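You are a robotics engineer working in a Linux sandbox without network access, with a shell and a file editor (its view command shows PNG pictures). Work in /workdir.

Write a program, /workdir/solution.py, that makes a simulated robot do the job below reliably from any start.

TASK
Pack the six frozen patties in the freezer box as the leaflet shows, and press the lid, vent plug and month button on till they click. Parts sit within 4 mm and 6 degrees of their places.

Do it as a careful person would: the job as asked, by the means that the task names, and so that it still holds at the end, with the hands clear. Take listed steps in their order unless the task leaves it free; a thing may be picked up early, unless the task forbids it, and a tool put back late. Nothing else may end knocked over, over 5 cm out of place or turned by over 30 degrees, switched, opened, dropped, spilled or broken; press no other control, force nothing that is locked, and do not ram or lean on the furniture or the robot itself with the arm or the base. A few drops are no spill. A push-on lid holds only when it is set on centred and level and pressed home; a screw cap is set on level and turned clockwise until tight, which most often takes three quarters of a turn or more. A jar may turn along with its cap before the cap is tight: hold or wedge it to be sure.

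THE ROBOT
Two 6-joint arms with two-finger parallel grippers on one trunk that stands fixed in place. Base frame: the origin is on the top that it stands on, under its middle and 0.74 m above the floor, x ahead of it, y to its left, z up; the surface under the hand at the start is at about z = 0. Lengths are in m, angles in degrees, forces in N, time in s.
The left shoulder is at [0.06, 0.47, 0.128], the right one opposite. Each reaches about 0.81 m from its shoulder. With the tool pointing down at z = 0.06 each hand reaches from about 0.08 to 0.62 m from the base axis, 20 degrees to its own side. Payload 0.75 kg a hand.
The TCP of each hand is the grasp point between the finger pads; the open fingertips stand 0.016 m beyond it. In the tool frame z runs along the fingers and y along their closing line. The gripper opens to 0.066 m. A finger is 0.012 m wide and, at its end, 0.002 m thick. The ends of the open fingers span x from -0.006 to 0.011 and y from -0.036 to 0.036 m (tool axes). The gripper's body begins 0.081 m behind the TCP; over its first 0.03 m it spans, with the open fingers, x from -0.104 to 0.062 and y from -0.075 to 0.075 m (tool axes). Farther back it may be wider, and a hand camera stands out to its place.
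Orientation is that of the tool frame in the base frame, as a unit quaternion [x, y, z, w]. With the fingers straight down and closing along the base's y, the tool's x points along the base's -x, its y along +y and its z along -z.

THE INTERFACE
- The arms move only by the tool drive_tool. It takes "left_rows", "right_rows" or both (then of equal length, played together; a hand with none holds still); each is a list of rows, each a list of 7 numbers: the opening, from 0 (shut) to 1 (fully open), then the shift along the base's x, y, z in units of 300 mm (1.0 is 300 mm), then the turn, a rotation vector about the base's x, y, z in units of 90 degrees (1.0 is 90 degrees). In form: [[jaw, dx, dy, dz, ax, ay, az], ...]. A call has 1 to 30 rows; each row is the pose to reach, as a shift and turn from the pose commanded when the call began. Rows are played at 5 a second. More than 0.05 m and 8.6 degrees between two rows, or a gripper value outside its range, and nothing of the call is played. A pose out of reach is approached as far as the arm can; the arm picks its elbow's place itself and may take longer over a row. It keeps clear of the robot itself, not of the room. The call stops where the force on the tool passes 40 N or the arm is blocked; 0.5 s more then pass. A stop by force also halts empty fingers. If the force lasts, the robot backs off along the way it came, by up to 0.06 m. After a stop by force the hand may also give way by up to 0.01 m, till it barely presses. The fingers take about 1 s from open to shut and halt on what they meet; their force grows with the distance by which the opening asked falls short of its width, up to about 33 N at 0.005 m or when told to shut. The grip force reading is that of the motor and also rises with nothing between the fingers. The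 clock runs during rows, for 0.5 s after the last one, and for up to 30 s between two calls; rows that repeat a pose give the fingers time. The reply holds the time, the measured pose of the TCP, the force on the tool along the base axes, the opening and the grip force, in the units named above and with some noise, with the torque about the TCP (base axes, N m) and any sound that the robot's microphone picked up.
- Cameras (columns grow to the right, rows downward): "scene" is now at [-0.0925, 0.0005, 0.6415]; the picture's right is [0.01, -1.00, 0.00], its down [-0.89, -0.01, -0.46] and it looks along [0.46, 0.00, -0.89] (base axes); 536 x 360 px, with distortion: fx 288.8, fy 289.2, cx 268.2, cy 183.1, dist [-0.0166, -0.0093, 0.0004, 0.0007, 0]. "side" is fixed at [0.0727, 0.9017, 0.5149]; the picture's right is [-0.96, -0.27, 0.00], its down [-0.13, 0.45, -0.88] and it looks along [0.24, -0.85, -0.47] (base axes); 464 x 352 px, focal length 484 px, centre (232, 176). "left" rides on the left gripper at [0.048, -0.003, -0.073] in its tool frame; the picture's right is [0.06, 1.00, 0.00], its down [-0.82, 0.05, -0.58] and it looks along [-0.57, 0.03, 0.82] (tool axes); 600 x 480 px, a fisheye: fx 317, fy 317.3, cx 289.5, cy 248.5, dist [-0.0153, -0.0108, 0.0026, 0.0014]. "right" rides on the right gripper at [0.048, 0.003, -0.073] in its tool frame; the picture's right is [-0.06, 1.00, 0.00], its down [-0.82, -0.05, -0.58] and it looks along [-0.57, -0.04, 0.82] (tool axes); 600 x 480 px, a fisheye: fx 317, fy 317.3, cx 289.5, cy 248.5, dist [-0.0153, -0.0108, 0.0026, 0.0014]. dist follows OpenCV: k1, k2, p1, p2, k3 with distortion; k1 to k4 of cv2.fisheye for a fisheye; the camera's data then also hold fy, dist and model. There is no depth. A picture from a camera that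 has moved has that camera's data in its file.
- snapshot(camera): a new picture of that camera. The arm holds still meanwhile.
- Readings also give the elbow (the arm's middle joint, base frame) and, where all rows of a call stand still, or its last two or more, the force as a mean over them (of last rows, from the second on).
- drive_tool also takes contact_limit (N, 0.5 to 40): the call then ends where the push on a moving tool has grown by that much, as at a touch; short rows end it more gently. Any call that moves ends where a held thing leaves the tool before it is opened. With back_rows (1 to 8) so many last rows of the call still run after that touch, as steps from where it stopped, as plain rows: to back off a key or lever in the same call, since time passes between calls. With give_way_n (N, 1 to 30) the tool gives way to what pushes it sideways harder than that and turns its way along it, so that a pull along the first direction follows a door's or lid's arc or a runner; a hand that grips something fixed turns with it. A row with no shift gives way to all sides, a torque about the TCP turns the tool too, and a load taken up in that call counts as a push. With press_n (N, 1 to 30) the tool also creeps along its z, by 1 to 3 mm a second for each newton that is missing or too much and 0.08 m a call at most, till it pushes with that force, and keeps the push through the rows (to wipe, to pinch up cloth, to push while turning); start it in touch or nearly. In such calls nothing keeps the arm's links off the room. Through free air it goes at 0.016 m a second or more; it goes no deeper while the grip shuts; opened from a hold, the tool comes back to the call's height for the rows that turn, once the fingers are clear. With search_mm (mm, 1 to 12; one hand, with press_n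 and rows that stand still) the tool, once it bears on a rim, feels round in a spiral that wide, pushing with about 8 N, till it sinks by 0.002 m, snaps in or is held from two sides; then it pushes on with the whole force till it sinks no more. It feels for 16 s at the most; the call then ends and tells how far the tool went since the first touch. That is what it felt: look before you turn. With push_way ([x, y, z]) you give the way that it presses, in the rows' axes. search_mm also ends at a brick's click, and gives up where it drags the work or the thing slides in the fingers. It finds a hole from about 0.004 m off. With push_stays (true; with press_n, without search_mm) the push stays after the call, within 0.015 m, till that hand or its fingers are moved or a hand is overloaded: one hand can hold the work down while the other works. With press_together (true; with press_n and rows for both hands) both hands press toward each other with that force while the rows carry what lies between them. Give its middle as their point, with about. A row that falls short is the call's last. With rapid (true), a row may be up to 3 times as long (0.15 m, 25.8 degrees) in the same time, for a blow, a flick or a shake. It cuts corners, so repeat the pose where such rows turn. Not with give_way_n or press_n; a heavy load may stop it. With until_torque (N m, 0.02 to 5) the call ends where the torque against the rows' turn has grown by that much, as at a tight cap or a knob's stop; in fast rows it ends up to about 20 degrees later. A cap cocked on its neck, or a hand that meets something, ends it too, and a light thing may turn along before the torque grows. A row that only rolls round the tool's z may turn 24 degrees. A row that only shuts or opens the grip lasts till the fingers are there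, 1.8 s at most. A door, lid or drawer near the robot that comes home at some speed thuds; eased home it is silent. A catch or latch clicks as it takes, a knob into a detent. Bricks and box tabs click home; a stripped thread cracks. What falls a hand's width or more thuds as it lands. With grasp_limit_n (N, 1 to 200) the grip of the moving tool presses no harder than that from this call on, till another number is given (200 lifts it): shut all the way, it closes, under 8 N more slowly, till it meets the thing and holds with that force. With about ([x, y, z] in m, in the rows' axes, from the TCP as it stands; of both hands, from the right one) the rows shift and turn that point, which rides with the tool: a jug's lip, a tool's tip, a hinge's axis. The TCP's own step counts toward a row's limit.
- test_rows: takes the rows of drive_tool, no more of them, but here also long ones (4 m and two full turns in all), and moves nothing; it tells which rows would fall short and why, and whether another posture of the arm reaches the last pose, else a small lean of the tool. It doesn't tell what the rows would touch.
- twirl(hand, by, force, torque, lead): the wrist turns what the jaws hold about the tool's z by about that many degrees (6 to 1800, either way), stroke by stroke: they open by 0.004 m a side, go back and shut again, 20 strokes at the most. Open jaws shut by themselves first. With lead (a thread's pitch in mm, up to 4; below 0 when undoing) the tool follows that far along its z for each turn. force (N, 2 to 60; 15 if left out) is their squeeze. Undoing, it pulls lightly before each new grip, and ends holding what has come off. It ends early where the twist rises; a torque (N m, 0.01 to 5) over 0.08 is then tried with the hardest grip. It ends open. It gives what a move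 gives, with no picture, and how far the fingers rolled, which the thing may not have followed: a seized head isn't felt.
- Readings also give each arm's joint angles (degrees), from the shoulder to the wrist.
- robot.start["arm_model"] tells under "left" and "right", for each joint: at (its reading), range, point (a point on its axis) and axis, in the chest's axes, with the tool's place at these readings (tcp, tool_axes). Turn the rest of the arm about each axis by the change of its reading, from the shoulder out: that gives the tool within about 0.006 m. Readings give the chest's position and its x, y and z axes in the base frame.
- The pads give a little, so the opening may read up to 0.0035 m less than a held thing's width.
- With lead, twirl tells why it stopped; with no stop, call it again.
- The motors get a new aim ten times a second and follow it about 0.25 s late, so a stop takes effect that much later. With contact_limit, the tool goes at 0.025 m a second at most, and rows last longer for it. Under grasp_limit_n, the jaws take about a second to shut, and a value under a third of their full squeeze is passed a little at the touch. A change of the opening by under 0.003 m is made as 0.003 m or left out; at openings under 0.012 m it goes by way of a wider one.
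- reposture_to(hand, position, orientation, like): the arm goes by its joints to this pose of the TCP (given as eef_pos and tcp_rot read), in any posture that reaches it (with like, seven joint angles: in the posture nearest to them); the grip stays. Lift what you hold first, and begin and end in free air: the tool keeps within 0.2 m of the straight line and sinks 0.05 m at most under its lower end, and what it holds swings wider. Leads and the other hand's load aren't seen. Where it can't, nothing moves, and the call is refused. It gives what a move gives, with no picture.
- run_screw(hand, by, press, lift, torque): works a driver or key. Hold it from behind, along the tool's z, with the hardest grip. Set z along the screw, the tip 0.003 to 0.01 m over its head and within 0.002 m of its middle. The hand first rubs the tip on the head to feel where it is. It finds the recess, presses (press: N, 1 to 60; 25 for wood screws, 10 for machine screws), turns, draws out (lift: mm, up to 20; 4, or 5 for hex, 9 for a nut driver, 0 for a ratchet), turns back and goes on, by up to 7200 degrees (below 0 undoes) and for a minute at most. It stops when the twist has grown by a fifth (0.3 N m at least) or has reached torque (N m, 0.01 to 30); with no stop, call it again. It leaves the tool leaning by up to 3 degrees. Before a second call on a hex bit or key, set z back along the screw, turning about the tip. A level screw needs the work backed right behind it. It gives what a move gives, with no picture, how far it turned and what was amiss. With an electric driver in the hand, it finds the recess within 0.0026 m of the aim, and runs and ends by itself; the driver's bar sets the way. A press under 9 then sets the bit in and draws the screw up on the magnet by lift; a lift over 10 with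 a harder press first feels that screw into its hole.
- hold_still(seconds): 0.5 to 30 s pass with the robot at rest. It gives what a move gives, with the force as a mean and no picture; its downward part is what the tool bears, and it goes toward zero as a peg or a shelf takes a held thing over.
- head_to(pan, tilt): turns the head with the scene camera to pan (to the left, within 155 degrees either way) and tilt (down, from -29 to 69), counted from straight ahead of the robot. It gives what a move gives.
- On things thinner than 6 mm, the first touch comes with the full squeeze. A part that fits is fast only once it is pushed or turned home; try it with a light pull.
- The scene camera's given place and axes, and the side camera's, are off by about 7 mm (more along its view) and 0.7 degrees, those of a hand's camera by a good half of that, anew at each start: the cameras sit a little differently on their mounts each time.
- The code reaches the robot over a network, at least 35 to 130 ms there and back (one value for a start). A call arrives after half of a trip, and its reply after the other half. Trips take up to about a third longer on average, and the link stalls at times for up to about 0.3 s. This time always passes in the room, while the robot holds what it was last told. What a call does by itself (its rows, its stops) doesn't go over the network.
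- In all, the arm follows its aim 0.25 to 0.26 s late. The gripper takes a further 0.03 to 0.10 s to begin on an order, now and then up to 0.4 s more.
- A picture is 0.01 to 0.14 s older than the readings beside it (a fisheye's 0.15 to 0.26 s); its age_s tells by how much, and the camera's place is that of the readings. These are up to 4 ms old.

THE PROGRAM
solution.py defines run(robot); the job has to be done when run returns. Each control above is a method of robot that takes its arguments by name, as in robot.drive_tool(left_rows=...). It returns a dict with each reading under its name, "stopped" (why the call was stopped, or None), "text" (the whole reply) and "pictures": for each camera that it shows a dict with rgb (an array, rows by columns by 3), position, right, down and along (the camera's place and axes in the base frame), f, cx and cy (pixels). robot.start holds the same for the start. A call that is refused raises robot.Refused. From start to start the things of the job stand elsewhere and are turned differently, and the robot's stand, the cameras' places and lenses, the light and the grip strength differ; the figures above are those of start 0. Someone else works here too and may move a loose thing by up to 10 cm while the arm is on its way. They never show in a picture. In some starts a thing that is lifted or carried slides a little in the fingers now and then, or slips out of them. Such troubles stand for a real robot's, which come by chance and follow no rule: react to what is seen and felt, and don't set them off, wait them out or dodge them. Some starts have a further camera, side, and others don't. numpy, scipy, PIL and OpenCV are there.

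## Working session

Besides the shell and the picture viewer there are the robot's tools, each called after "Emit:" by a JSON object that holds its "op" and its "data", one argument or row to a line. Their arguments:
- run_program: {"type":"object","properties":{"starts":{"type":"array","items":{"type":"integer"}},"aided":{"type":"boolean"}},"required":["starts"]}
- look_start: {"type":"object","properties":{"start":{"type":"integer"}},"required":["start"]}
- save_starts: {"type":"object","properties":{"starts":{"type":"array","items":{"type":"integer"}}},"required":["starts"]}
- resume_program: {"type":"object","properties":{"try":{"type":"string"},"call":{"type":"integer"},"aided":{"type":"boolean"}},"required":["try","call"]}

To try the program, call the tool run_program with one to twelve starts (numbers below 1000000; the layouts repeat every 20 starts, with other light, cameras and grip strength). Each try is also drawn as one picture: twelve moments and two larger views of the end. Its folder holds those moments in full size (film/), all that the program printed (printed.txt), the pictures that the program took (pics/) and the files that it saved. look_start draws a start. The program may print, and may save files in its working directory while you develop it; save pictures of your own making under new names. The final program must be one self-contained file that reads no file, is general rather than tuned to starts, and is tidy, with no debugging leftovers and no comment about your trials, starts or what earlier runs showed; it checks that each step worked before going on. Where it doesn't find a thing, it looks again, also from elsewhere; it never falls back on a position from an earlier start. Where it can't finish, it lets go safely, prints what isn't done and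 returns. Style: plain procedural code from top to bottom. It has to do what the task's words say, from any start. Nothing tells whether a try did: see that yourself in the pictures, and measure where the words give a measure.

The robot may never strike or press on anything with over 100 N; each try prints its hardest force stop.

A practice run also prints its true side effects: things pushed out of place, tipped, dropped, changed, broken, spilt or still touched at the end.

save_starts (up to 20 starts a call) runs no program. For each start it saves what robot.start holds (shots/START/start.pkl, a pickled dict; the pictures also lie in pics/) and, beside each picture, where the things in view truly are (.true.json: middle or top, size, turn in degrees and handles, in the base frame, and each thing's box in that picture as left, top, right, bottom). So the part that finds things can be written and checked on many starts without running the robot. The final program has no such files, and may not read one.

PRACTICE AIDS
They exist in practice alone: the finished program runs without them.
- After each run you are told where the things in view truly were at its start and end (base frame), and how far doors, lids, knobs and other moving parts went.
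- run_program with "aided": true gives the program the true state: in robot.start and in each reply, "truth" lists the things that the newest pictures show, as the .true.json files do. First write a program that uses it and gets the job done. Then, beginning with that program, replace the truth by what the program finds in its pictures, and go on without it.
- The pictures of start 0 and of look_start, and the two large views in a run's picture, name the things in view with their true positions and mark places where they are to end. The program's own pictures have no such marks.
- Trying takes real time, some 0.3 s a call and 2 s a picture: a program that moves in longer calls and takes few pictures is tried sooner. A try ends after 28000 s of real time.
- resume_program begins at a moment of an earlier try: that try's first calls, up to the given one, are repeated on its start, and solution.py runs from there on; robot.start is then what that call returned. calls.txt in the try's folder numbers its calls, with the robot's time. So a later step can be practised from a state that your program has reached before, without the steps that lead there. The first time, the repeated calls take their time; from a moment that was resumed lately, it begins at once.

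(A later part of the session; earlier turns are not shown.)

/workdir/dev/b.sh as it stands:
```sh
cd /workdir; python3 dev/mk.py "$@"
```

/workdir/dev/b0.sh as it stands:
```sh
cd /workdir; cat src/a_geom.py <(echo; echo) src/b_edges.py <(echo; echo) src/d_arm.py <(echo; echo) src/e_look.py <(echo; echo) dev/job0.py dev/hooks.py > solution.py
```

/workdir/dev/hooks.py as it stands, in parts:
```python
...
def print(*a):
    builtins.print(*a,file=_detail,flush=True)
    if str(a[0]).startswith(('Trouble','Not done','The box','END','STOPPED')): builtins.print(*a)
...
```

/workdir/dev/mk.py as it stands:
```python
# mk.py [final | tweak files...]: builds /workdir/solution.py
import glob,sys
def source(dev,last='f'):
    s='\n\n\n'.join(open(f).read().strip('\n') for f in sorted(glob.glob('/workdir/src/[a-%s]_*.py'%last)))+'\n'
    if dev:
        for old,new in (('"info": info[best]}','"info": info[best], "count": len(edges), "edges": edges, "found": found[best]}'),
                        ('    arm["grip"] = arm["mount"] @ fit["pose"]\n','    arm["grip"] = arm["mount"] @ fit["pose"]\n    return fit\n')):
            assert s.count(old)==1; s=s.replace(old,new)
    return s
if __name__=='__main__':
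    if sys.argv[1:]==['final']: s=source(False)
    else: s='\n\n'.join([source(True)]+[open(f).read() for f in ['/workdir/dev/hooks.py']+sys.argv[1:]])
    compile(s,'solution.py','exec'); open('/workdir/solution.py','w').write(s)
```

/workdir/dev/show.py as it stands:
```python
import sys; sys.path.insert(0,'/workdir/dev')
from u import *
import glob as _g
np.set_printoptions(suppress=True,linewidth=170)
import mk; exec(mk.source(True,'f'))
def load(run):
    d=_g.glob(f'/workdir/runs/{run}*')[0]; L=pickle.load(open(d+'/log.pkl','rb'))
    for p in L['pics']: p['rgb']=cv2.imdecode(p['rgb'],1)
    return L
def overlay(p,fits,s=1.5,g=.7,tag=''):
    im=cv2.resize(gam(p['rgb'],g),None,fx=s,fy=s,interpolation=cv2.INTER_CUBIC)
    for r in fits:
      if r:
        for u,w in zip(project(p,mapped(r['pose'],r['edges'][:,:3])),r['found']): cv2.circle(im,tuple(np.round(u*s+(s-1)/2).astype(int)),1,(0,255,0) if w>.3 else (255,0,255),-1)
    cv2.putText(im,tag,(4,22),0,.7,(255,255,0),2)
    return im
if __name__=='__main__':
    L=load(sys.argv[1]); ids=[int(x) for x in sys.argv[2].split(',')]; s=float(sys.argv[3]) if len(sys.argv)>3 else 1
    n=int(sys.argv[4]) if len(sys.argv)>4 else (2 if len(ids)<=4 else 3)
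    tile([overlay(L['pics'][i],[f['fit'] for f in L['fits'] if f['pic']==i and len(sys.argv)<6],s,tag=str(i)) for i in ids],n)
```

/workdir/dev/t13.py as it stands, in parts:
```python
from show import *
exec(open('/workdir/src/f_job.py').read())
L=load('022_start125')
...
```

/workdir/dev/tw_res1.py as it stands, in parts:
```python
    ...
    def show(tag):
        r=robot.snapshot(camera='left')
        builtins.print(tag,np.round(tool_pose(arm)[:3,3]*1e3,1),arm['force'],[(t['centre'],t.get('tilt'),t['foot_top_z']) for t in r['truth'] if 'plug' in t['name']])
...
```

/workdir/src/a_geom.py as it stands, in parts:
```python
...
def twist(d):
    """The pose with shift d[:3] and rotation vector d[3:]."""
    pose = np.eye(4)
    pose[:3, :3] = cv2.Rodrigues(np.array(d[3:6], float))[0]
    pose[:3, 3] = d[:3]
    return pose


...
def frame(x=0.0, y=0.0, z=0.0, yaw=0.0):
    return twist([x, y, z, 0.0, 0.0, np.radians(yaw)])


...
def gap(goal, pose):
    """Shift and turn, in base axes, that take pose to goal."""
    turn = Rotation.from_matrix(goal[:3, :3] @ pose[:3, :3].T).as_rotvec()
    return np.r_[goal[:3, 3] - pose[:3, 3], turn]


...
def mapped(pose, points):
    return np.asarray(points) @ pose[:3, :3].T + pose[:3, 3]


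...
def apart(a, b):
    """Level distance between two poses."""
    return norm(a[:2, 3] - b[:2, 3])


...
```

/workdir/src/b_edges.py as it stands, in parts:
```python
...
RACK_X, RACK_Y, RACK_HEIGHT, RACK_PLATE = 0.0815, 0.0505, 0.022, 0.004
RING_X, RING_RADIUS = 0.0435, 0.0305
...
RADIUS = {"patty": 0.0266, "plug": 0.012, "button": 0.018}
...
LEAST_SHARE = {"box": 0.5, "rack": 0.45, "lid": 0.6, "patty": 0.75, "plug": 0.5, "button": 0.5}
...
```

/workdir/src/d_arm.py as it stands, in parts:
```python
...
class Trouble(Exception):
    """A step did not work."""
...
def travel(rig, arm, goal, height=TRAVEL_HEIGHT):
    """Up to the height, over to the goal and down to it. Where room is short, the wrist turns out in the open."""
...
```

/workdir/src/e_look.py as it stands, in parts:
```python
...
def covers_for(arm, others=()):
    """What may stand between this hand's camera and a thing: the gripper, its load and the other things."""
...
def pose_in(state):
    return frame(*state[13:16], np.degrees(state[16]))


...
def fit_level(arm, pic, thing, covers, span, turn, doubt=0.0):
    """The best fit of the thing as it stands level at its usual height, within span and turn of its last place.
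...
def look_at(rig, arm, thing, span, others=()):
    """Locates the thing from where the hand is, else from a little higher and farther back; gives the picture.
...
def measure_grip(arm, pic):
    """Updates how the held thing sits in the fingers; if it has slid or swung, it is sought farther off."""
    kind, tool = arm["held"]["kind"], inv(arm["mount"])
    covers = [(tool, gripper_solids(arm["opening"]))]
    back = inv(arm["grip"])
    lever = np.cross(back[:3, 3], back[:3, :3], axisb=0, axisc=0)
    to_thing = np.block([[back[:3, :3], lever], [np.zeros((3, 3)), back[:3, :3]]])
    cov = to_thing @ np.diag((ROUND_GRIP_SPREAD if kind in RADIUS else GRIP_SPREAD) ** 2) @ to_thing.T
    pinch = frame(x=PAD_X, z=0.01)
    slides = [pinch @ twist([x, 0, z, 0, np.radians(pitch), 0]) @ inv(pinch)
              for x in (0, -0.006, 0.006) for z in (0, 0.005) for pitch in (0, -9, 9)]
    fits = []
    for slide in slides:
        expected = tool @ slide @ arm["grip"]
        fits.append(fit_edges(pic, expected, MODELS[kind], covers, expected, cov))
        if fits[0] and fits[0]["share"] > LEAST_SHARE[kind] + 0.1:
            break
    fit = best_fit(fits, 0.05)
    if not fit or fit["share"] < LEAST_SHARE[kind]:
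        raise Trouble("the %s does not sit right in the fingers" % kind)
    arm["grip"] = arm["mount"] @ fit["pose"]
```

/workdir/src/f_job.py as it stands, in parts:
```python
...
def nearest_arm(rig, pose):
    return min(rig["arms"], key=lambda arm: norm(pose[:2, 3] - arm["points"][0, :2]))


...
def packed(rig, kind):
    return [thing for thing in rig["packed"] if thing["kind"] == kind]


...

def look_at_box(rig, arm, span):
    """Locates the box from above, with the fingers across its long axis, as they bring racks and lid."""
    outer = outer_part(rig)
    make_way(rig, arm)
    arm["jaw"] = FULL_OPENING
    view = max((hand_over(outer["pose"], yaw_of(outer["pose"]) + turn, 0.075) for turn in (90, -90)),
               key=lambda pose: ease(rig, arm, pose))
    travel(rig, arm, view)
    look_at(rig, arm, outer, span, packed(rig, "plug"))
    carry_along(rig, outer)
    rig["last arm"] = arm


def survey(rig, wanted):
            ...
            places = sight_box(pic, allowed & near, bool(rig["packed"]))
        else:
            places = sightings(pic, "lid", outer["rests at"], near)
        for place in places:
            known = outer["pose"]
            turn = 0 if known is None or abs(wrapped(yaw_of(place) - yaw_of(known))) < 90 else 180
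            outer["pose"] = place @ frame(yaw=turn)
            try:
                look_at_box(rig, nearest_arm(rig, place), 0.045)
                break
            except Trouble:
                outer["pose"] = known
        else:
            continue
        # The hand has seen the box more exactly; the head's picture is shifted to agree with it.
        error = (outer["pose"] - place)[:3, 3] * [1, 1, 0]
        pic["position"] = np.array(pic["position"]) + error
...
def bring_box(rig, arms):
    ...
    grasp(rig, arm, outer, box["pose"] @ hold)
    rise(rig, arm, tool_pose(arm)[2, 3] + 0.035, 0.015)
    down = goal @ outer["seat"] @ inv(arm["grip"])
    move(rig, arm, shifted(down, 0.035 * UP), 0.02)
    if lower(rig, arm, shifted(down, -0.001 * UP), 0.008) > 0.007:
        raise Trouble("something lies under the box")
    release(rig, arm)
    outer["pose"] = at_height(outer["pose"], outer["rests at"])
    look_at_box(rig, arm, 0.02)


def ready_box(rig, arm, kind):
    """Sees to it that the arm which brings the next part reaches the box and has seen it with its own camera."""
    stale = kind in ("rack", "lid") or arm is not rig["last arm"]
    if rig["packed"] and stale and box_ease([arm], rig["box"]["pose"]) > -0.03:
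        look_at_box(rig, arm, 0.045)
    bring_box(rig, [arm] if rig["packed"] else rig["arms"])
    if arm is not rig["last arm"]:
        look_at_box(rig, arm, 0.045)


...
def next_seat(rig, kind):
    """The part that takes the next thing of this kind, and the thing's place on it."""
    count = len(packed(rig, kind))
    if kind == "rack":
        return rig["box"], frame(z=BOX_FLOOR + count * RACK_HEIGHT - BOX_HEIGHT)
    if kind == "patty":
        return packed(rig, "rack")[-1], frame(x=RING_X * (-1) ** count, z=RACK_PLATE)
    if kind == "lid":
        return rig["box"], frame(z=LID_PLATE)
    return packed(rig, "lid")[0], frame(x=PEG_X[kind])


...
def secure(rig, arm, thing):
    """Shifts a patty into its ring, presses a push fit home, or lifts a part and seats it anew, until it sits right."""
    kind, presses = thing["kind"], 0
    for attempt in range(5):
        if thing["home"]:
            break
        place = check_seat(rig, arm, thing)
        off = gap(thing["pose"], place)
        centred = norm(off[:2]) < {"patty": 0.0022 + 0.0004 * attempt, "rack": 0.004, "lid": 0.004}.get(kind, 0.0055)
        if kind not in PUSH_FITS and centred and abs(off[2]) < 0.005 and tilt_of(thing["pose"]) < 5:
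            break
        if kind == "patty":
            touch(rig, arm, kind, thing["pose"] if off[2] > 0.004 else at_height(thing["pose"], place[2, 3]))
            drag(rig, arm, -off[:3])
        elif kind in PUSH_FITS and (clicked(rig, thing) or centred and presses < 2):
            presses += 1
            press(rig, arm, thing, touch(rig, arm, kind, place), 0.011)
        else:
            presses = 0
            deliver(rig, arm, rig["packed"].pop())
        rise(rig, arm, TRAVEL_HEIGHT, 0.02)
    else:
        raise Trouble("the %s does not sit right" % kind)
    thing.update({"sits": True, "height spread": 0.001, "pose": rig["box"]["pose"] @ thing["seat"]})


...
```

View /workdir/v.png

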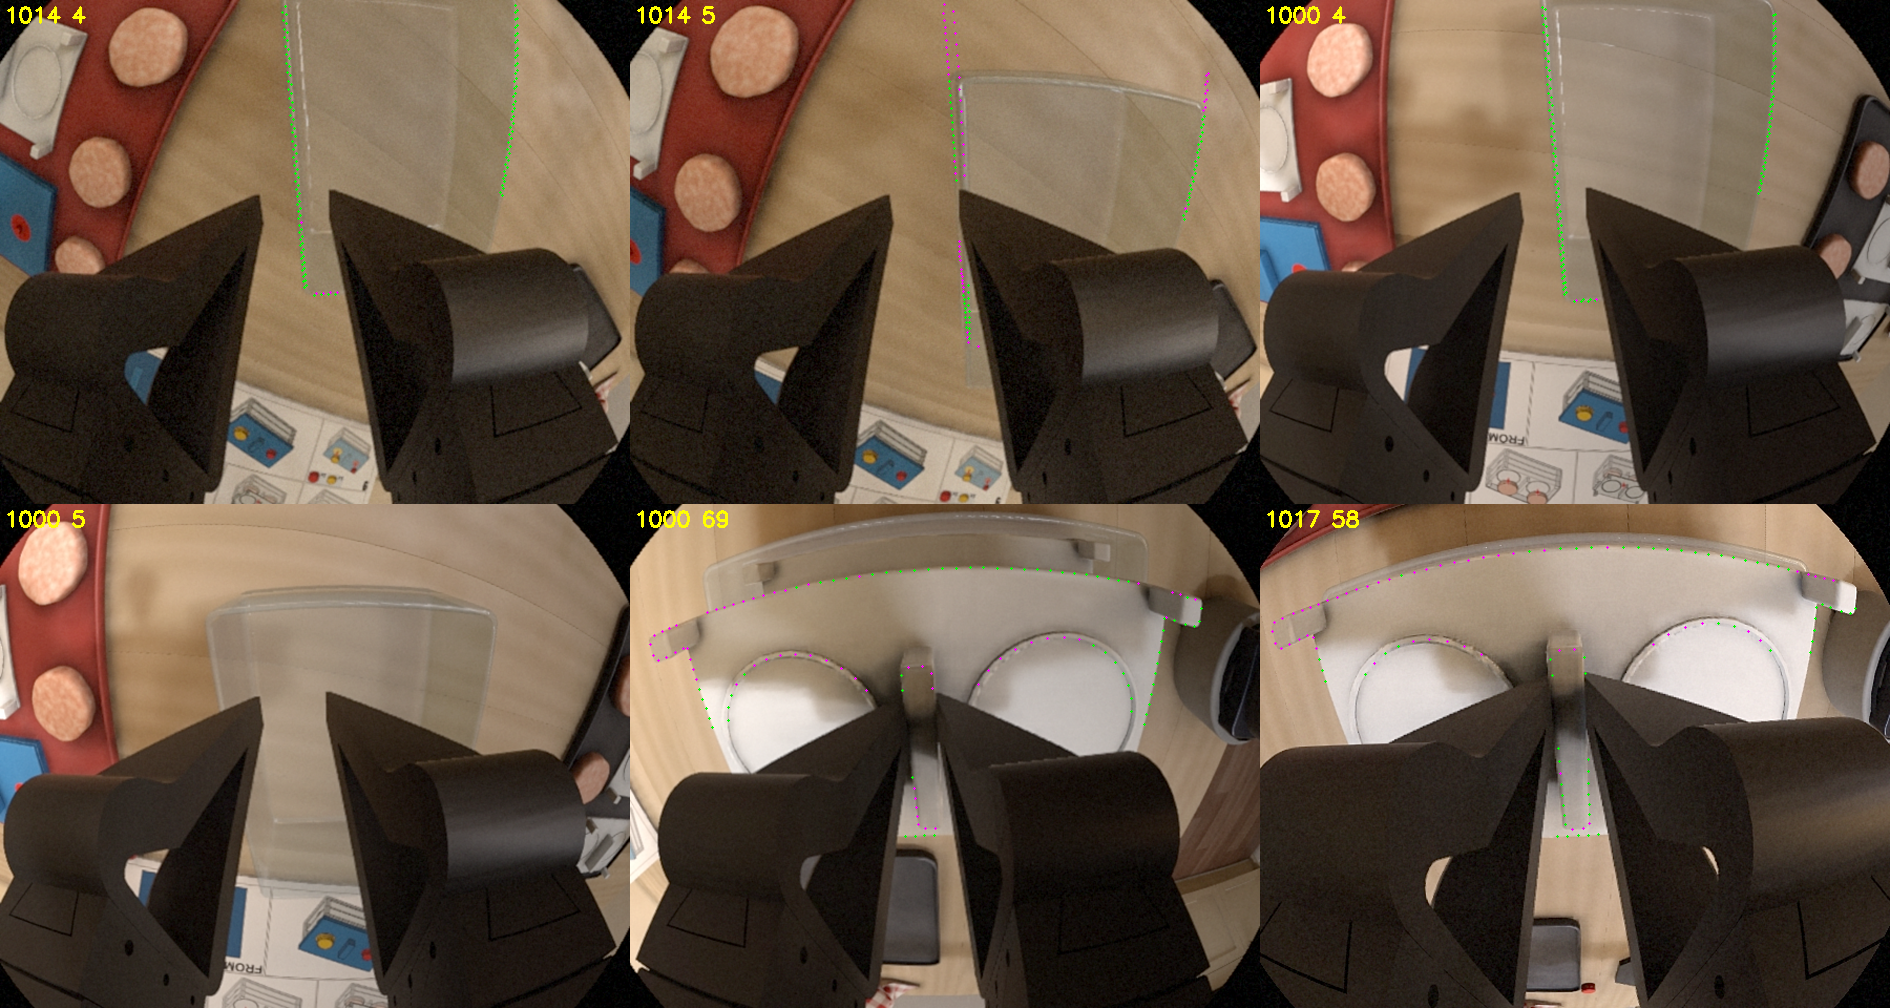

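```bash
cd /workdir/dev; cat > t20.py <<'EOF'
from show import *
import glob
rng=np.random.default_rng(0)
true=[];false={'box':[],'rack':[],'lid':[],'patty':[],'plug':[],'button':[]};held=[]
for d in sorted(glob.glob('/workdir/runs/02[34]*')):
    L=load(d.split('/')[-1]); tag=d.split('_start')[1]; empty=True; nh=0; cnt={}
    for f in L['fits']:
        if f['what']=='fingers' or not f['fit']: continue
        pic=L['pics'][f['pic']]
        if f['what']=='held rack':
            nh+=1
            if nh in (2,11):
                arm=pickle.loads(f['before']); arm['grip']=twist([rng.choice([-1,1])*0.02*(nh==2),0,0,0,rng.choice([-1,1])*0.45*(nh==11),0])@arm['grip']
                g0=arm['grip']; LEAST_SHARE['rack']=0; old=LEAST_SHARE['rack']; LEAST_SHARE['rack']=0.45
                b0=best_fit
                got=[]
                def best_fit(fits,favour=0.0):
                    r=b0(fits,favour); got.append(r); return r
                try: measure_grip(arm,pic)
                except Trouble: pass
                best_fit=b0
                r=got[-1]
                if r and norm(gap(arm['mount']@r['pose'],f['grip'])[:3])>0.003: held.append(round(r['share'],2))
            continue
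        if f['what'].startswith('held'): continue
        arm,thing,span,others,kw=pickle.loads(f['before']); k=f['what']
        if k=='rack' and 'holder' in thing: empty=False
        if k=='box' and empty and not (tag=='1014' and f['pic'] in (5,6)): true.append((round(f['fit']['share'],2),tag,f['pic']))
        if span<=0.012 and span and not arm['held'] and 'holder' not in thing and (k!='box' or empty) and cnt.get(k,0)<2:
            cnt[k]=cnt.get(k,0)+1
            for a in (0,90,180,270,rng.uniform(0,360)):
                t=dict(thing); r=rng.uniform(0.025,0.07); a=np.radians(a+rng.normal()*8); t['pose']=f['pose']@frame(r*np.cos(a),r*np.sin(a)); arm['linked']=None
                fit=fit_level(arm,pic,t,covers_for(arm,others),span,0 if k in RADIUS else min(10,400*span))
                if fit and apart(pose_in(fit['state']),f['pose'])>0.004: false[k].append(round(fit['share'],2))
print('true empty box',sorted(true)[:8],len(true))
for k,v in false.items(): print('false',k,len(v),sorted(map(float,v))[::-1][:12])
print('false held rack',sorted(map(float,held))[::-1])
EOF
time python3 t20.py 2>&1 | sed 's/np.float64//g'
```

```text
Traceback (most recent call last):
  File "/workdir/dev/t20.py", line 22, in <module>
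    r=got[-1]
      ~~~^^^^
IndexError: list index out of range
real	0m2.373s
user	0m2.462s
sys	0m0.099s
```

```bash
cd /workdir/dev; python3 - <<'EOF'
s=open('t20.py').read()
s=s.replace("import glob\n","import glob,show\n").replace("""                def best_fit(fits,favour=0.0):
                    r=b0(fits,favour); got.append(r); return r
""","""                def bf(fits,favour=0.0):
                    r=b0(fits,favour); got.append(r); return r
                show.best_fit=bf
""").replace("                best_fit=b0\n","                show.best_fit=b0\n")
open('t20.py','w').write(s)
EOF
time python3 t20.py 2>&1 | sed 's/np.float64//g'
```

```text
true empty box [((0.69), '132', 4), ((0.8), '132', 3), ((0.85), '127', 13), ((0.85), '132', 6), ((0.85), '132', 13), ((0.87), '129', 5), ((0.88), '1019', 18), ((0.88), '125', 5)] 113
false box 155 [1.0, 0.98, 0.95, 0.95, 0.95, 0.94, 0.93, 0.93, 0.93, 0.91, 0.91, 0.89]
false rack 160 [0.42, 0.4, 0.4, 0.4, 0.38, 0.38, 0.38, 0.37, 0.37, 0.37, 0.37, 0.37]
false lid 95 [0.5, 0.48, 0.47, 0.46, 0.45, 0.44, 0.43, 0.42, 0.42, 0.41, 0.41, 0.41]
false patty 160 [0.66, 0.62, 0.6, 0.59, 0.59, 0.59, 0.59, 0.59, 0.59, 0.58, 0.57, 0.55]
false plug 66 [0.41, 0.35, 0.33, 0.32, 0.31, 0.3, 0.3, 0.29, 0.27, 0.26, 0.26, 0.25]
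false button 76 [0.3, 0.28, 0.28, 0.27, 0.25, 0.25, 0.24, 0.22, 0.21, 0.21, 0.2, 0.19]
false held rack [0.55, 0.49, 0.49, 0.48, 0.29, 0.28, 0.27, 0.26, 0.24, 0.24, 0.23, 0.22, 0.2, 0.2, 0.2, 0.2, 0.19, 0.17, 0.16, 0.16]
real	1m10.075s
user	1m9.592s
sys	0m0.473s
```

```bash
cd /workdir && python3 - <<'EOF'
def sub(path, old, new, n=1):
    s=open(path).read(); assert s.count(old)==n,(path,old,s.count(old)); open(path,'w').write(s.replace(old,new))
B='src/b_edges.py'; J='src/f_job.py'; E='src/e_look.py'
sub(J,'def look_at_box(rig, arm, span):','def look_at_box(rig, arm):')
sub(J,'''    travel(rig, arm, view)
    look_at(rig, arm, outer, span, packed(rig, "plug"))''','''    travel(rig, arm, view)
    look_at(rig, arm, outer, 0.045, packed(rig, "plug"))''')
sub(J,'look_at_box(rig, nearest_arm(rig, place), 0.045)','look_at_box(rig, nearest_arm(rig, place))')
sub(J,'look_at_box(rig, arm, 0.02)','look_at_box(rig, arm)')
sub(J,'look_at_box(rig, arm, 0.045)','look_at_box(rig, arm)',2)
sub(E,'''    if not fit or fit["share"] < LEAST_SHARE[kind]:
        raise Trouble("the %s does not sit right in the fingers" % kind)''','''    # A rack stands out poorly against the one below it.
    if not fit or fit["share"] < LEAST_SHARE[kind] - 0.07 * (kind == "rack"):
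        raise Trouble("the %s does not sit right in the fingers" % kind)''')
sub(J,'''        return packed(rig, "rack")[-1], frame(x=RING_X * (-1) ** count, z=RACK_PLATE)
''','''        # A rack has some play in the box. Its patties, which have play in their rings, make up for half of it.
        rack, ring = packed(rig, "rack")[-1], [RING_X * (-1) ** count, 0, RACK_PLATE]
        return rack, frame(*(ring + mapped(rack["to seat"], ring))[:2] / 2, RACK_PLATE)
''')
sub(J,'''        off = gap(thing["pose"], place)
''','''        off, thing["to seat"] = gap(thing["pose"], place), inv(thing["pose"]) @ place
''')
EOF
bash dev/b.sh; grep -n "look_at_box" src/f_job.py; sed -n '/^def secure/,/^# ----/p' src/f_job.py
```

```text
73:def look_at_box(rig, arm):
109:                look_at_box(rig, nearest_arm(rig, place))
203:    look_at_box(rig, arm)
210:        look_at_box(rig, arm)
213:        look_at_box(rig, arm)
def secure(rig, arm, thing):
    """Shifts a patty into its ring, presses a push fit home, or lifts a part and seats it anew, until it sits right."""
    kind, presses = thing["kind"], 0
    for attempt in range(5):
        if thing["home"]:
            break
        place = check_seat(rig, arm, thing)
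        off, thing["to seat"] = gap(thing["pose"], place), inv(thing["pose"]) @ place
        centred = norm(off[:2]) < {"patty": 0.0022 + 0.0004 * attempt, "rack": 0.004, "lid": 0.004}.get(kind, 0.0055)
        if kind not in PUSH_FITS and centred and abs(off[2]) < 0.005 and tilt_of(thing["pose"]) < 5:
            break
        if kind == "patty":
            touch(rig, arm, kind, thing["pose"] if off[2] > 0.004 else at_height(thing["pose"], place[2, 3]))
            drag(rig, arm, -off[:3])
        elif kind in PUSH_FITS and (clicked(rig, thing) or centred and presses < 2):
            presses += 1
            press(rig, arm, thing, touch(rig, arm, kind, place), 0.011)
        else:
            presses = 0
            deliver(rig, arm, rig["packed"].pop())
        rise(rig, arm, TRAVEL_HEIGHT, 0.02)
    else:
        raise Trouble("the %s does not sit right" % kind)
    thing.update({"sits": True, "height spread": 0.001, "pose": rig["box"]["pose"] @ thing["seat"]})


# ---------------------------------------------------------------- the job
```

Emit:
{"op": "run_program", "data": {
  "starts": [1023,1024,1025,1026,1027,1028,1029,1030,1031,1032],
  "aided": false
}}

```text
start 1023: the program ran to its end; ended at 1591 s after 837 calls; force stops 0; side effects: none; picture: runs/025_start1023/film.png
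truly, at the start (base frame, m): freezer box middle [0.265, 0.182, 0.037], turned 43.0 degrees; patty rack middle [0.294, 0.504, 0.015], turned -90.0 degrees; frozen patty middle [0.232, 0.365, 0.012], turned -90.0 degrees; frozen patty middle [0.332, 0.366, 0.012], turned 40.0 degrees; patty rack middle [0.431, 0.505, 0.015], turned -90.0 degrees; frozen patty middle [0.432, 0.366, 0.012], turned -20.0 degrees; frozen patty middle [0.233, -0.073, 0.012], turned 110.0 degrees; patty rack middle [0.293, -0.212, 0.015], turned -90.0 degrees; frozen patty middle [0.333, -0.072, 0.012], turned 50.0 degrees; frozen patty middle [0.433, -0.072, 0.012], turned -180.0 degrees; freezer box lid middle [0.432, -0.204, 0.019], turned -90.0 degrees; vent plug middle [0.204, 0.421, 0.011], turned -54.0 degrees; month button middle [0.192, -0.256, 0.011], turned -129.0 degrees; red tray middle [0.334, -0.169, 0.006], turned -90.0 degrees; freezer box leaflet middle [0.594, 0.148, 0.133], turned -90.0 degrees; black tray middle [0.331, 0.462, 0.006], turned -90.0 degrees
truly, at the end (base frame, m): freezer box middle [0.19, 0.037, 0.037], turned -1.0 degrees; patty rack middle [0.191, 0.038, 0.015], turned 179.0 degrees; frozen patty middle [0.147, 0.04, 0.016], turned 52.0 degrees; frozen patty middle [0.234, 0.037, 0.016], turned 121.0 degrees; patty rack middle [0.189, 0.037, 0.037], turned 179.0 degrees; frozen patty middle [0.146, 0.038, 0.038], turned 75.0 degrees; frozen patty middle [0.233, 0.037, 0.038], turned -6.0 degrees; patty rack middle [0.191, 0.037, 0.059], turned -1.0 degrees; frozen patty middle [0.234, 0.036, 0.06], turned -50.0 degrees; frozen patty middle [0.147, 0.036, 0.06], turned 61.0 degrees; freezer box lid middle [0.19, 0.037, 0.08], turned -1.0 degrees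; vent plug middle [0.136, 0.039, 0.085], turned -126.0 degrees; month button middle [0.244, 0.036, 0.085], turned -41.0 degrees; black tray middle [0.331, 0.462, 0.006], turned -90.0 degrees; napkin middle [0.324, 0.726, 0.025], its own corners [[0.362, 0.771, 0.001], [0.201, 0.743, 0.008], [0.355, 0.656, 0.036], [0.446, 0.681, 0.002]], 21% lying open; red tray middle [0.334, -0.169, 0.006], turned -90.0 degrees
STOPPED [131.4, 53] stopped in row 6 (left hand): the held thing left the tool; the commanded pose is now the measured one
Trouble: the rack slipped out of the fingers
STOPPED [289.4, 132] stopped in row 14 (left hand): the held thing left the tool; the commanded pose is now the measured one
Trouble: the patty slipped out of the fingers
STOPPED [754.9, 380] stopped in row 6 (right hand): the held thing left the tool; the commanded pose is now the measured one
Trouble: the patty slipped out of the fingers
The box is packed; lid, vent plug and month button have clicked home.
END [1590.7, 837]

start 1024: the program ran to its end; ended at 1227 s after 689 calls; force stops 0; side effects: none; picture: runs/025_start1024/film.png
truly, at the start (base frame, m): freezer box middle [0.337, 0.061, 0.037], turned -164.0 degrees; patty rack middle [0.345, 0.458, 0.015], turned -90.0 degrees; frozen patty middle [0.282, 0.319, 0.012], turned -90.0 degrees; frozen patty middle [0.382, 0.319, 0.012], turned 40.0 degrees; patty rack middle [0.482, 0.458, 0.015], turned -90.0 degrees; frozen patty middle [0.482, 0.319, 0.012], turned -20.0 degrees; frozen patty middle [0.282, -0.119, 0.012], turned 110.0 degrees; patty rack middle [0.341, -0.258, 0.015], turned -90.0 degrees; frozen patty middle [0.382, -0.119, 0.012], turned 50.0 degrees; frozen patty middle [0.482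, -0.119, 0.012], turned -180.0 degrees; freezer box lid middle [0.48, -0.251, 0.019], turned -90.0 degrees; vent plug middle [0.163, 0.328, 0.007], turned 118.0 degrees; month button middle [0.108, -0.183, 0.007], turned 87.0 degrees; red tray middle [0.382, -0.215, 0.006], turned -90.0 degrees; freezer box leaflet middle [0.643, 0.1, 0.133], turned -90.0 degrees; black tray middle [0.382, 0.415, 0.006], turned -90.0 degrees
truly, at the end (base frame, m): freezer box middle [0.197, 0.018, 0.037], turned -179.0 degrees; patty rack middle [0.198, 0.017, 0.015], turned -179.0 degrees; frozen patty middle [0.153, 0.018, 0.016], turned -9.0 degrees; frozen patty middle [0.24, 0.018, 0.016], turned 122.0 degrees; patty rack middle [0.198, 0.019, 0.037], turned -179.0 degrees; frozen patty middle [0.153, 0.018, 0.038], turned 71.0 degrees; frozen patty middle [0.241, 0.018, 0.038], turned 32.0 degrees; patty rack middle [0.197, 0.018, 0.059], turned 1.0 degrees; frozen patty middle [0.242, 0.019, 0.06], turned -17.0 degrees; frozen patty middle [0.154, 0.016, 0.06], turned 83.0 degrees; freezer box lid middle [0.197, 0.018, 0.08], turned 1.0 degrees; vent plug middle [0.143, 0.017, 0.084], turned 79.0 degrees; month button middle [0.251, 0.019, 0.085], turned 81.0 degrees; black tray middle [0.382, 0.415, 0.006], turned -90.0 degrees; napkin middle [0.374, 0.676, 0.025], its own corners [[0.411, 0.722, 0.001], [0.25, 0.693, 0.008], [0.405, 0.606, 0.036], [0.496, 0.631, 0.002]], 21% lying open; red tray middle [0.382, -0.215, 0.006], turned -90.0 degrees
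The box is packed; lid, vent plug and month button have clicked home.
END [1226.7, 689]

start 1025: the program ran to its end; ended at 1190 s after 653 calls; force stops 0; side effects: none; picture: runs/025_start1025/film.png
truly, at the start (base frame, m): freezer box middle [0.234, 0.168, 0.037], turned -174.0 degrees; patty rack middle [0.345, 0.508, 0.015], turned -90.0 degrees; frozen patty middle [0.282, 0.369, 0.012], turned -90.0 degrees; frozen patty middle [0.382, 0.369, 0.012], turned 40.0 degrees; patty rack middle [0.482, 0.508, 0.015], turned -90.0 degrees; frozen patty middle [0.482, 0.369, 0.012], turned -20.0 degrees; frozen patty middle [0.282, -0.069, 0.012], turned 110.0 degrees; patty rack middle [0.341, -0.208, 0.015], turned -90.0 degrees; frozen patty middle [0.382, -0.069, 0.012], turned 50.0 degrees; frozen patty middle [0.482, -0.069, 0.012], turned -180.0 degrees; freezer box lid middle [0.48, -0.201, 0.019], turned -90.0 degrees; vent plug middle [0.163, 0.552, 0.007], turned -19.0 degrees; month button middle [0.106, -0.093, 0.007], turned 158.0 degrees; red tray middle [0.382, -0.165, 0.006], turned -90.0 degrees; black tray middle [0.382, 0.465, 0.006], turned -90.0 degrees; freezer box leaflet middle [0.643, 0.15, 0.133], turned -90.0 degrees
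truly, at the end (base frame, m): freezer box middle [0.175, 0.033, 0.037], turned 178.0 degrees; patty rack middle [0.175, 0.033, 0.015], turned 178.0 degrees; frozen patty middle [0.13, 0.033, 0.016], turned -27.0 degrees; frozen patty middle [0.217, 0.03, 0.016], turned 123.0 degrees; patty rack middle [0.175, 0.034, 0.037], turned 178.0 degrees; frozen patty middle [0.131, 0.036, 0.038], turned 71.0 degrees; frozen patty middle [0.218, 0.035, 0.038], turned 7.0 degrees; patty rack middle [0.175, 0.033, 0.059], turned -2.0 degrees; frozen patty middle [0.218, 0.031, 0.06], turned -53.0 degrees; frozen patty middle [0.132, 0.036, 0.06], turned 77.0 degrees; freezer box lid middle [0.175, 0.033, 0.08], turned -2.0 degrees; vent plug middle [0.121, 0.035, 0.084], turned -139.0 degrees; month button middle [0.229, 0.031, 0.085], turned 174.0 degrees; black tray middle [0.381, 0.465, 0.006], turned -90.0 degrees; napkin middle [0.374, 0.726, 0.025], its own corners [[0.411, 0.772, 0.001], [0.25, 0.743, 0.008], [0.405, 0.656, 0.036], [0.496, 0.681, 0.002]], 21% lying open; red tray middle [0.382, -0.165, 0.006], turned -90.0 degrees
Trouble: the rack is not where it was
The box is packed; lid, vent plug and month button have clicked home.
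END [1189.6, 653]

start 1026: the program ran to its end; ended at 1237 s after 681 calls; force stops 0; side effects: none; picture: runs/025_start1026/film.png
truly, at the start (base frame, m): freezer box middle [0.179, 0.097, 0.037], turned -179.0 degrees; patty rack middle [0.295, 0.408, 0.015], turned -90.0 degrees; frozen patty middle [0.232, 0.269, 0.012], turned -90.0 degrees; frozen patty middle [0.332, 0.269, 0.012], turned 40.0 degrees; patty rack middle [0.432, 0.408, 0.015], turned -90.0 degrees; frozen patty middle [0.432, 0.269, 0.012], turned -20.0 degrees; frozen patty middle [0.232, -0.169, 0.012], turned 110.0 degrees; patty rack middle [0.291, -0.308, 0.015], turned -90.0 degrees; frozen patty middle [0.332, -0.169, 0.012], turned 50.0 degrees; frozen patty middle [0.432, -0.169, 0.012], turned -180.0 degrees; freezer box lid middle [0.43, -0.301, 0.019], turned -90.0 degrees; vent plug middle [0.196, 0.473, 0.011], turned 135.0 degrees; month button middle [0.111, -0.232, 0.007], turned 1.0 degrees; red tray middle [0.332, -0.265, 0.006], turned -90.0 degrees; freezer box leaflet middle [0.593, 0.05, 0.133], turned -90.0 degrees; black tray middle [0.332, 0.365, 0.006], turned -90.0 degrees
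truly, at the end (base frame, m): freezer box middle [0.204, -0.002, 0.037], turned -179.0 degrees; patty rack middle [0.203, -0.003, 0.015], turned -179.0 degrees; frozen patty middle [0.16, -0.003, 0.016], turned -17.0 degrees; frozen patty middle [0.248, -0.002, 0.016], turned 156.0 degrees; patty rack middle [0.203, -0.002, 0.037], turned -179.0 degrees; frozen patty middle [0.161, -0.002, 0.038], turned 80.0 degrees; frozen patty middle [0.246, -0.001, 0.038], turned 29.0 degrees; patty rack middle [0.205, -0.001, 0.059], turned 1.0 degrees; frozen patty middle [0.247, -0.002, 0.06], turned -29.0 degrees; frozen patty middle [0.16, -0.003, 0.06], turned 80.0 degrees; freezer box lid middle [0.204, -0.002, 0.08], turned 1.0 degrees; vent plug middle [0.15, -0.003, 0.084], turned 65.0 degrees; month button middle [0.258, -0.001, 0.085], turned -11.0 degrees; black tray middle [0.332, 0.365, 0.006], turned -90.0 degrees; napkin middle [0.324, 0.626, 0.025], its own corners [[0.362, 0.671, 0.001], [0.201, 0.643, 0.008], [0.355, 0.556, 0.036], [0.446, 0.581, 0.002]], 21% lying open; red tray middle [0.332, -0.265, 0.006], turned -90.0 degrees
Trouble: the plug is not where it was
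The box is packed; lid, vent plug and month button have clicked home.
END [1236.9, 681]

start 1027: the program ran to its end; ended at 1272 s after 708 calls; force stops 0; side effects: none; picture: runs/025_start1027/film.png
truly, at the start (base frame, m): freezer box middle [0.39, -0.014, 0.037], turned 147.0 degrees; patty rack middle [0.345, 0.358, 0.015], turned -90.0 degrees; frozen patty middle [0.282, 0.219, 0.012], turned -90.0 degrees; frozen patty middle [0.382, 0.219, 0.012], turned 40.0 degrees; patty rack middle [0.482, 0.358, 0.015], turned -90.0 degrees; frozen patty middle [0.482, 0.219, 0.012], turned -20.0 degrees; frozen patty middle [0.282, -0.219, 0.012], turned 110.0 degrees; patty rack middle [0.341, -0.358, 0.015], turned -90.0 degrees; frozen patty middle [0.382, -0.219, 0.012], turned 50.0 degrees; frozen patty middle [0.482, -0.219, 0.012], turned -180.0 degrees; freezer box lid middle [0.48, -0.351, 0.019], turned -90.0 degrees; vent plug middle [0.133, 0.262, 0.007], turned -73.0 degrees; month button middle [0.062, -0.22, 0.007], turned -58.0 degrees; red tray middle [0.382, -0.315, 0.006], turned -90.0 degrees; black tray middle [0.382, 0.315, 0.006], turned -90.0 degrees; freezer box leaflet middle [0.643, 0.0, 0.133], turned -90.0 degrees
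truly, at the end (base frame, m): freezer box middle [0.217, -0.001, 0.037], turned -177.0 degrees; patty rack middle [0.217, -0.001, 0.015], turned -177.0 degrees; frozen patty middle [0.174, -0.002, 0.016], turned -18.0 degrees; frozen patty middle [0.26, 0.001, 0.016], turned 143.0 degrees; patty rack middle [0.216, -0.002, 0.037], turned -177.0 degrees; frozen patty middle [0.173, -0.004, 0.038], turned 105.0 degrees; frozen patty middle [0.259, 0.002, 0.038], turned 30.0 degrees; patty rack middle [0.217, 0.0, 0.059], turned 3.0 degrees; frozen patty middle [0.261, 0.002, 0.06], turned -28.0 degrees; frozen patty middle [0.174, -0.003, 0.06], turned 81.0 degrees; freezer box lid middle [0.217, -0.001, 0.08], turned 3.0 degrees; vent plug middle [0.163, -0.004, 0.084], turned -90.0 degrees; month button middle [0.271, 0.002, 0.085], turned -53.0 degrees; napkin middle [0.374, 0.576, 0.025], its own corners [[0.412, 0.621, 0.001], [0.251, 0.593, 0.008], [0.405, 0.506, 0.036], [0.496, 0.531, 0.002]], 21% lying open; black tray middle [0.382, 0.315, 0.006], turned -90.0 degrees; red tray middle [0.382, -0.315, 0.006], turned -90.0 degrees
The box is packed; lid, vent plug and month button have clicked home.
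END [1271.5, 708]

start 1028: the program ran to its end; ended at 1317 s after 721 calls; force stops 0; side effects: none; picture: runs/025_start1028/film.png
truly, at the start (base frame, m): freezer box middle [0.287, -0.008, 0.037], turned -14.0 degrees; patty rack middle [0.345, 0.358, 0.015], turned -90.0 degrees; frozen patty middle [0.282, 0.219, 0.012], turned -90.0 degrees; frozen patty middle [0.382, 0.219, 0.012], turned 40.0 degrees; patty rack middle [0.482, 0.358, 0.015], turned -90.0 degrees; frozen patty middle [0.482, 0.219, 0.012], turned -20.0 degrees; frozen patty middle [0.282, -0.219, 0.012], turned 110.0 degrees; patty rack middle [0.341, -0.358, 0.015], turned -90.0 degrees; frozen patty middle [0.382, -0.219, 0.012], turned 50.0 degrees; frozen patty middle [0.482, -0.219, 0.012], turned -180.0 degrees; freezer box lid middle [0.48, -0.351, 0.019], turned -90.0 degrees; vent plug middle [0.115, 0.299, 0.007], turned -26.0 degrees; month button middle [0.252, -0.33, 0.011], turned -107.0 degrees; red tray middle [0.382, -0.315, 0.006], turned -90.0 degrees; freezer box leaflet middle [0.643, 0.0, 0.133], turned -90.0 degrees; black tray middle [0.382, 0.315, 0.006], turned -90.0 degrees
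truly, at the end (base frame, m): freezer box middle [0.29, -0.007, 0.037], turned -13.0 degrees; patty rack middle [0.29, -0.007, 0.015], turned 167.0 degrees; frozen patty middle [0.246, 0.003, 0.016], turned 25.0 degrees; frozen patty middle [0.331, -0.016, 0.016], turned 155.0 degrees; patty rack middle [0.29, -0.007, 0.037], turned 167.0 degrees; frozen patty middle [0.248, 0.004, 0.038], turned 56.0 degrees; frozen patty middle [0.332, -0.014, 0.038], turned 13.0 degrees; patty rack middle [0.289, -0.005, 0.059], turned -13.0 degrees; frozen patty middle [0.332, -0.016, 0.06], turned -55.0 degrees; frozen patty middle [0.248, 0.004, 0.06], turned 55.0 degrees; freezer box lid middle [0.29, -0.007, 0.08], turned -13.0 degrees; vent plug middle [0.237, 0.005, 0.084], turned -49.0 degrees; month button middle [0.342, -0.019, 0.085], turned -83.0 degrees; napkin middle [0.374, 0.576, 0.025], its own corners [[0.411, 0.622, 0.001], [0.25, 0.593, 0.008], [0.405, 0.506, 0.036], [0.496, 0.531, 0.002]], 21% lying open; red tray middle [0.382, -0.315, 0.006], turned -90.0 degrees; black tray middle [0.382, 0.315, 0.006], turned -90.0 degrees
Trouble: the rack is not where it was
The box is packed; lid, vent plug and month button have clicked home.
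END [1317.0, 721]

start 1029: the program ran to its end; ended at 1266 s after 693 calls; force stops 0; side effects: none; picture: runs/025_start1029/film.png
truly, at the start (base frame, m): freezer box middle [0.238, 0.165, 0.037], turned -123.0 degrees; patty rack middle [0.295, 0.508, 0.015], turned -90.0 degrees; frozen patty middle [0.232, 0.369, 0.012], turned -90.0 degrees; frozen patty middle [0.332, 0.369, 0.012], turned 40.0 degrees; patty rack middle [0.432, 0.508, 0.015], turned -90.0 degrees; frozen patty middle [0.432, 0.369, 0.012], turned -20.0 degrees; frozen patty middle [0.232, -0.069, 0.012], turned 110.0 degrees; patty rack middle [0.291, -0.208, 0.015], turned -90.0 degrees; frozen patty middle [0.332, -0.069, 0.012], turned 50.0 degrees; frozen patty middle [0.432, -0.069, 0.012], turned -180.0 degrees; freezer box lid middle [0.43, -0.201, 0.019], turned -90.0 degrees; vent plug middle [0.2, 0.461, 0.011], turned 12.0 degrees; month button middle [0.09, -0.063, 0.007], turned 50.0 degrees; red tray middle [0.332, -0.165, 0.006], turned -90.0 degrees; freezer box leaflet middle [0.593, 0.15, 0.133], turned -90.0 degrees; black tray middle [0.332, 0.465, 0.006], turned -90.0 degrees
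truly, at the end (base frame, m): freezer box middle [0.187, 0.045, 0.037], turned 178.0 degrees; patty rack middle [0.186, 0.045, 0.015], turned 179.0 degrees; frozen patty middle [0.141, 0.045, 0.016], turned -29.0 degrees; frozen patty middle [0.229, 0.044, 0.016], turned 109.0 degrees; patty rack middle [0.186, 0.046, 0.037], turned 178.0 degrees; frozen patty middle [0.142, 0.046, 0.038], turned 71.0 degrees; frozen patty middle [0.23, 0.043, 0.038], turned 7.0 degrees; patty rack middle [0.187, 0.043, 0.059], turned -2.0 degrees; frozen patty middle [0.23, 0.042, 0.06], turned -44.0 degrees; frozen patty middle [0.142, 0.045, 0.06], turned 67.0 degrees; freezer box lid middle [0.187, 0.045, 0.08], turned -2.0 degrees; vent plug middle [0.133, 0.046, 0.084], turned -89.0 degrees; month button middle [0.241, 0.043, 0.085], turned 155.0 degrees; black tray middle [0.332, 0.465, 0.006], turned -90.0 degrees; napkin middle [0.324, 0.726, 0.025], its own corners [[0.361, 0.772, 0.001], [0.2, 0.743, 0.008], [0.355, 0.656, 0.036], [0.446, 0.681, 0.002]], 21% lying open; red tray middle [0.332, -0.165, 0.006], turned -90.0 degrees
The box is packed; lid, vent plug and month button have clicked home.
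END [1266.0, 693]

start 1030: the program ran to its end; ended at 1349 s after 739 calls; force stops 0; side effects: none; picture: runs/025_start1030/film.png
truly, at the start (base frame, m): freezer box middle [0.174, 0.032, 0.037], turned 63.0 degrees; patty rack middle [0.295, 0.408, 0.015], turned -90.0 degrees; frozen patty middle [0.232, 0.269, 0.012], turned -90.0 degrees; frozen patty middle [0.332, 0.269, 0.012], turned 40.0 degrees; patty rack middle [0.432, 0.408, 0.015], turned -90.0 degrees; frozen patty middle [0.432, 0.269, 0.012], turned -20.0 degrees; frozen patty middle [0.232, -0.169, 0.012], turned 110.0 degrees; patty rack middle [0.291, -0.308, 0.015], turned -90.0 degrees; frozen patty middle [0.332, -0.169, 0.012], turned 50.0 degrees; frozen patty middle [0.432, -0.169, 0.012], turned -180.0 degrees; freezer box lid middle [0.43, -0.301, 0.019], turned -90.0 degrees; vent plug middle [0.213, 0.447, 0.011], turned -5.0 degrees; month button middle [0.006, -0.242, 0.007], turned -15.0 degrees; freezer box leaflet middle [0.593, 0.05, 0.133], turned -90.0 degrees; red tray middle [0.332, -0.265, 0.006], turned -90.0 degrees; black tray middle [0.332, 0.365, 0.006], turned -90.0 degrees
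truly, at the end (base frame, m): freezer box middle [0.198, 0.001, 0.037], turned 5.0 degrees; patty rack middle [0.197, 0.0, 0.015], turned -175.0 degrees; frozen patty middle [0.152, -0.001, 0.016], turned -13.0 degrees; frozen patty middle [0.241, 0.005, 0.016], turned 158.0 degrees; patty rack middle [0.197, 0.0, 0.037], turned -175.0 degrees; frozen patty middle [0.154, -0.003, 0.038], turned 78.0 degrees; frozen patty middle [0.241, 0.005, 0.038], turned 31.0 degrees; patty rack middle [0.198, 0.002, 0.059], turned 5.0 degrees; frozen patty middle [0.241, 0.005, 0.06], turned -28.0 degrees; frozen patty middle [0.155, -0.004, 0.06], turned 72.0 degrees; freezer box lid middle [0.198, 0.001, 0.08], turned 5.0 degrees; vent plug middle [0.144, -0.004, 0.084], turned 11.0 degrees; month button middle [0.252, 0.006, 0.085], turned -16.0 degrees; black tray middle [0.332, 0.365, 0.006], turned -90.0 degrees; napkin middle [0.324, 0.626, 0.025], its own corners [[0.361, 0.672, 0.001], [0.2, 0.643, 0.008], [0.355, 0.556, 0.036], [0.446, 0.581, 0.002]], 21% lying open; red tray middle [0.332, -0.265, 0.006], turned -90.0 degrees
Trouble: the patty is not where it was
The box is packed; lid, vent plug and month button have clicked home.
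END [1349.2, 739]

start 1031: the program ran to its end; ended at 1170 s after 648 calls; force stops 0; side effects: none; picture: runs/025_start1031/film.png
truly, at the start (base frame, m): freezer box middle [0.182, 0.131, 0.037], turned 51.0 degrees; patty rack middle [0.345, 0.453, 0.015], turned -90.0 degrees; frozen patty middle [0.282, 0.313, 0.012], turned -90.0 degrees; frozen patty middle [0.382, 0.314, 0.012], turned 40.0 degrees; patty rack middle [0.482, 0.453, 0.015], turned -90.0 degrees; frozen patty middle [0.482, 0.314, 0.012], turned -20.0 degrees; frozen patty middle [0.285, -0.125, 0.012], turned 110.0 degrees; patty rack middle [0.344, -0.264, 0.015], turned -90.0 degrees; frozen patty middle [0.385, -0.124, 0.012], turned 50.0 degrees; frozen patty middle [0.485, -0.124, 0.012], turned -180.0 degrees; freezer box lid middle [0.483, -0.256, 0.019], turned -90.0 degrees; vent plug middle [0.118, 0.325, 0.007], turned 176.0 degrees; month button middle [0.127, -0.271, 0.007], turned -13.0 degrees; red tray middle [0.385, -0.22, 0.006], turned -90.0 degrees; freezer box leaflet middle [0.645, 0.096, 0.133], turned -90.0 degrees; black tray middle [0.381, 0.41, 0.006], turned -90.0 degrees
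truly, at the end (base frame, m): freezer box middle [0.234, 0.002, 0.037], turned 1.0 degrees; patty rack middle [0.234, 0.002, 0.015], turned -179.0 degrees; frozen patty middle [0.191, 0.002, 0.016], turned -24.0 degrees; frozen patty middle [0.279, 0.005, 0.016], turned 129.0 degrees; patty rack middle [0.235, 0.003, 0.037], turned -179.0 degrees; frozen patty middle [0.192, 0.002, 0.038], turned 74.0 degrees; frozen patty middle [0.278, 0.004, 0.038], turned 30.0 degrees; patty rack middle [0.235, 0.003, 0.059], turned 1.0 degrees; frozen patty middle [0.278, 0.004, 0.06], turned -30.0 degrees; frozen patty middle [0.191, 0.001, 0.06], turned -110.0 degrees; freezer box lid middle [0.234, 0.002, 0.08], turned 1.0 degrees; vent plug middle [0.18, 0.001, 0.085], turned 163.0 degrees; month button middle [0.288, 0.003, 0.085], turned -13.0 degrees; black tray middle [0.381, 0.41, 0.006], turned -90.0 degrees; napkin middle [0.374, 0.676, 0.025], its own corners [[0.411, 0.722, 0.001], [0.25, 0.693, 0.008], [0.405, 0.606, 0.036], [0.496, 0.631, 0.002]], 21% lying open; red tray middle [0.385, -0.22, 0.006], turned -90.0 degrees
The box is packed; lid, vent plug and month button have clicked home.
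END [1169.5, 648]

start 1032: the program ran to its end; ended at 1285 s after 687 calls; force stops 0; side effects: none; picture: runs/025_start1032/film.png
truly, at the start (base frame, m): freezer box middle [0.286, 0.05, 0.037], turned 147.0 degrees; patty rack middle [0.345, 0.408, 0.015], turned -90.0 degrees; frozen patty middle [0.282, 0.269, 0.012], turned -90.0 degrees; frozen patty middle [0.382, 0.269, 0.012], turned 40.0 degrees; patty rack middle [0.482, 0.408, 0.015], turned -90.0 degrees; frozen patty middle [0.482, 0.269, 0.012], turned -20.0 degrees; frozen patty middle [0.282, -0.169, 0.012], turned 110.0 degrees; patty rack middle [0.341, -0.308, 0.015], turned -90.0 degrees; frozen patty middle [0.382, -0.169, 0.012], turned 50.0 degrees; frozen patty middle [0.482, -0.169, 0.012], turned -180.0 degrees; freezer box lid middle [0.48, -0.301, 0.019], turned -90.0 degrees; vent plug middle [0.104, 0.276, 0.007], turned 177.0 degrees; month button middle [0.107, -0.164, 0.007], turned 33.0 degrees; red tray middle [0.382, -0.265, 0.006], turned -90.0 degrees; freezer box leaflet middle [0.643, 0.05, 0.133], turned -90.0 degrees; black tray middle [0.382, 0.365, 0.006], turned -90.0 degrees
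truly, at the end (base frame, m): freezer box middle [0.21, -0.008, 0.037], turned -179.0 degrees; patty rack middle [0.211, -0.009, 0.015], turned -179.0 degrees; frozen patty middle [0.168, -0.008, 0.016], turned -21.0 degrees; frozen patty middle [0.253, -0.008, 0.016], turned 140.0 degrees; patty rack middle [0.21, -0.008, 0.037], turned -180.0 degrees; frozen patty middle [0.167, -0.009, 0.038], turned -28.0 degrees; frozen patty middle [0.253, -0.009, 0.038], turned 23.0 degrees; patty rack middle [0.211, -0.007, 0.059], turned 1.0 degrees; frozen patty middle [0.254, -0.007, 0.06], turned -26.0 degrees; frozen patty middle [0.167, -0.008, 0.06], turned 83.0 degrees; freezer box lid middle [0.21, -0.008, 0.08], turned 0.0 degrees; vent plug middle [0.156, -0.009, 0.084], turned 167.0 degrees; month button middle [0.264, -0.008, 0.085], turned 16.0 degrees; black tray middle [0.382, 0.365, 0.006], turned -90.0 degrees; napkin middle [0.374, 0.626, 0.025], its own corners [[0.412, 0.671, 0.001], [0.251, 0.643, 0.008], [0.405, 0.556, 0.036], [0.496, 0.581, 0.002]], 21% lying open; red tray middle [0.382, -0.265, 0.006], turned -90.0 degrees
Trouble: the patty is not where it was
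The box is packed; lid, vent plug and month button have clicked home.
END [1285.1, 687]
```

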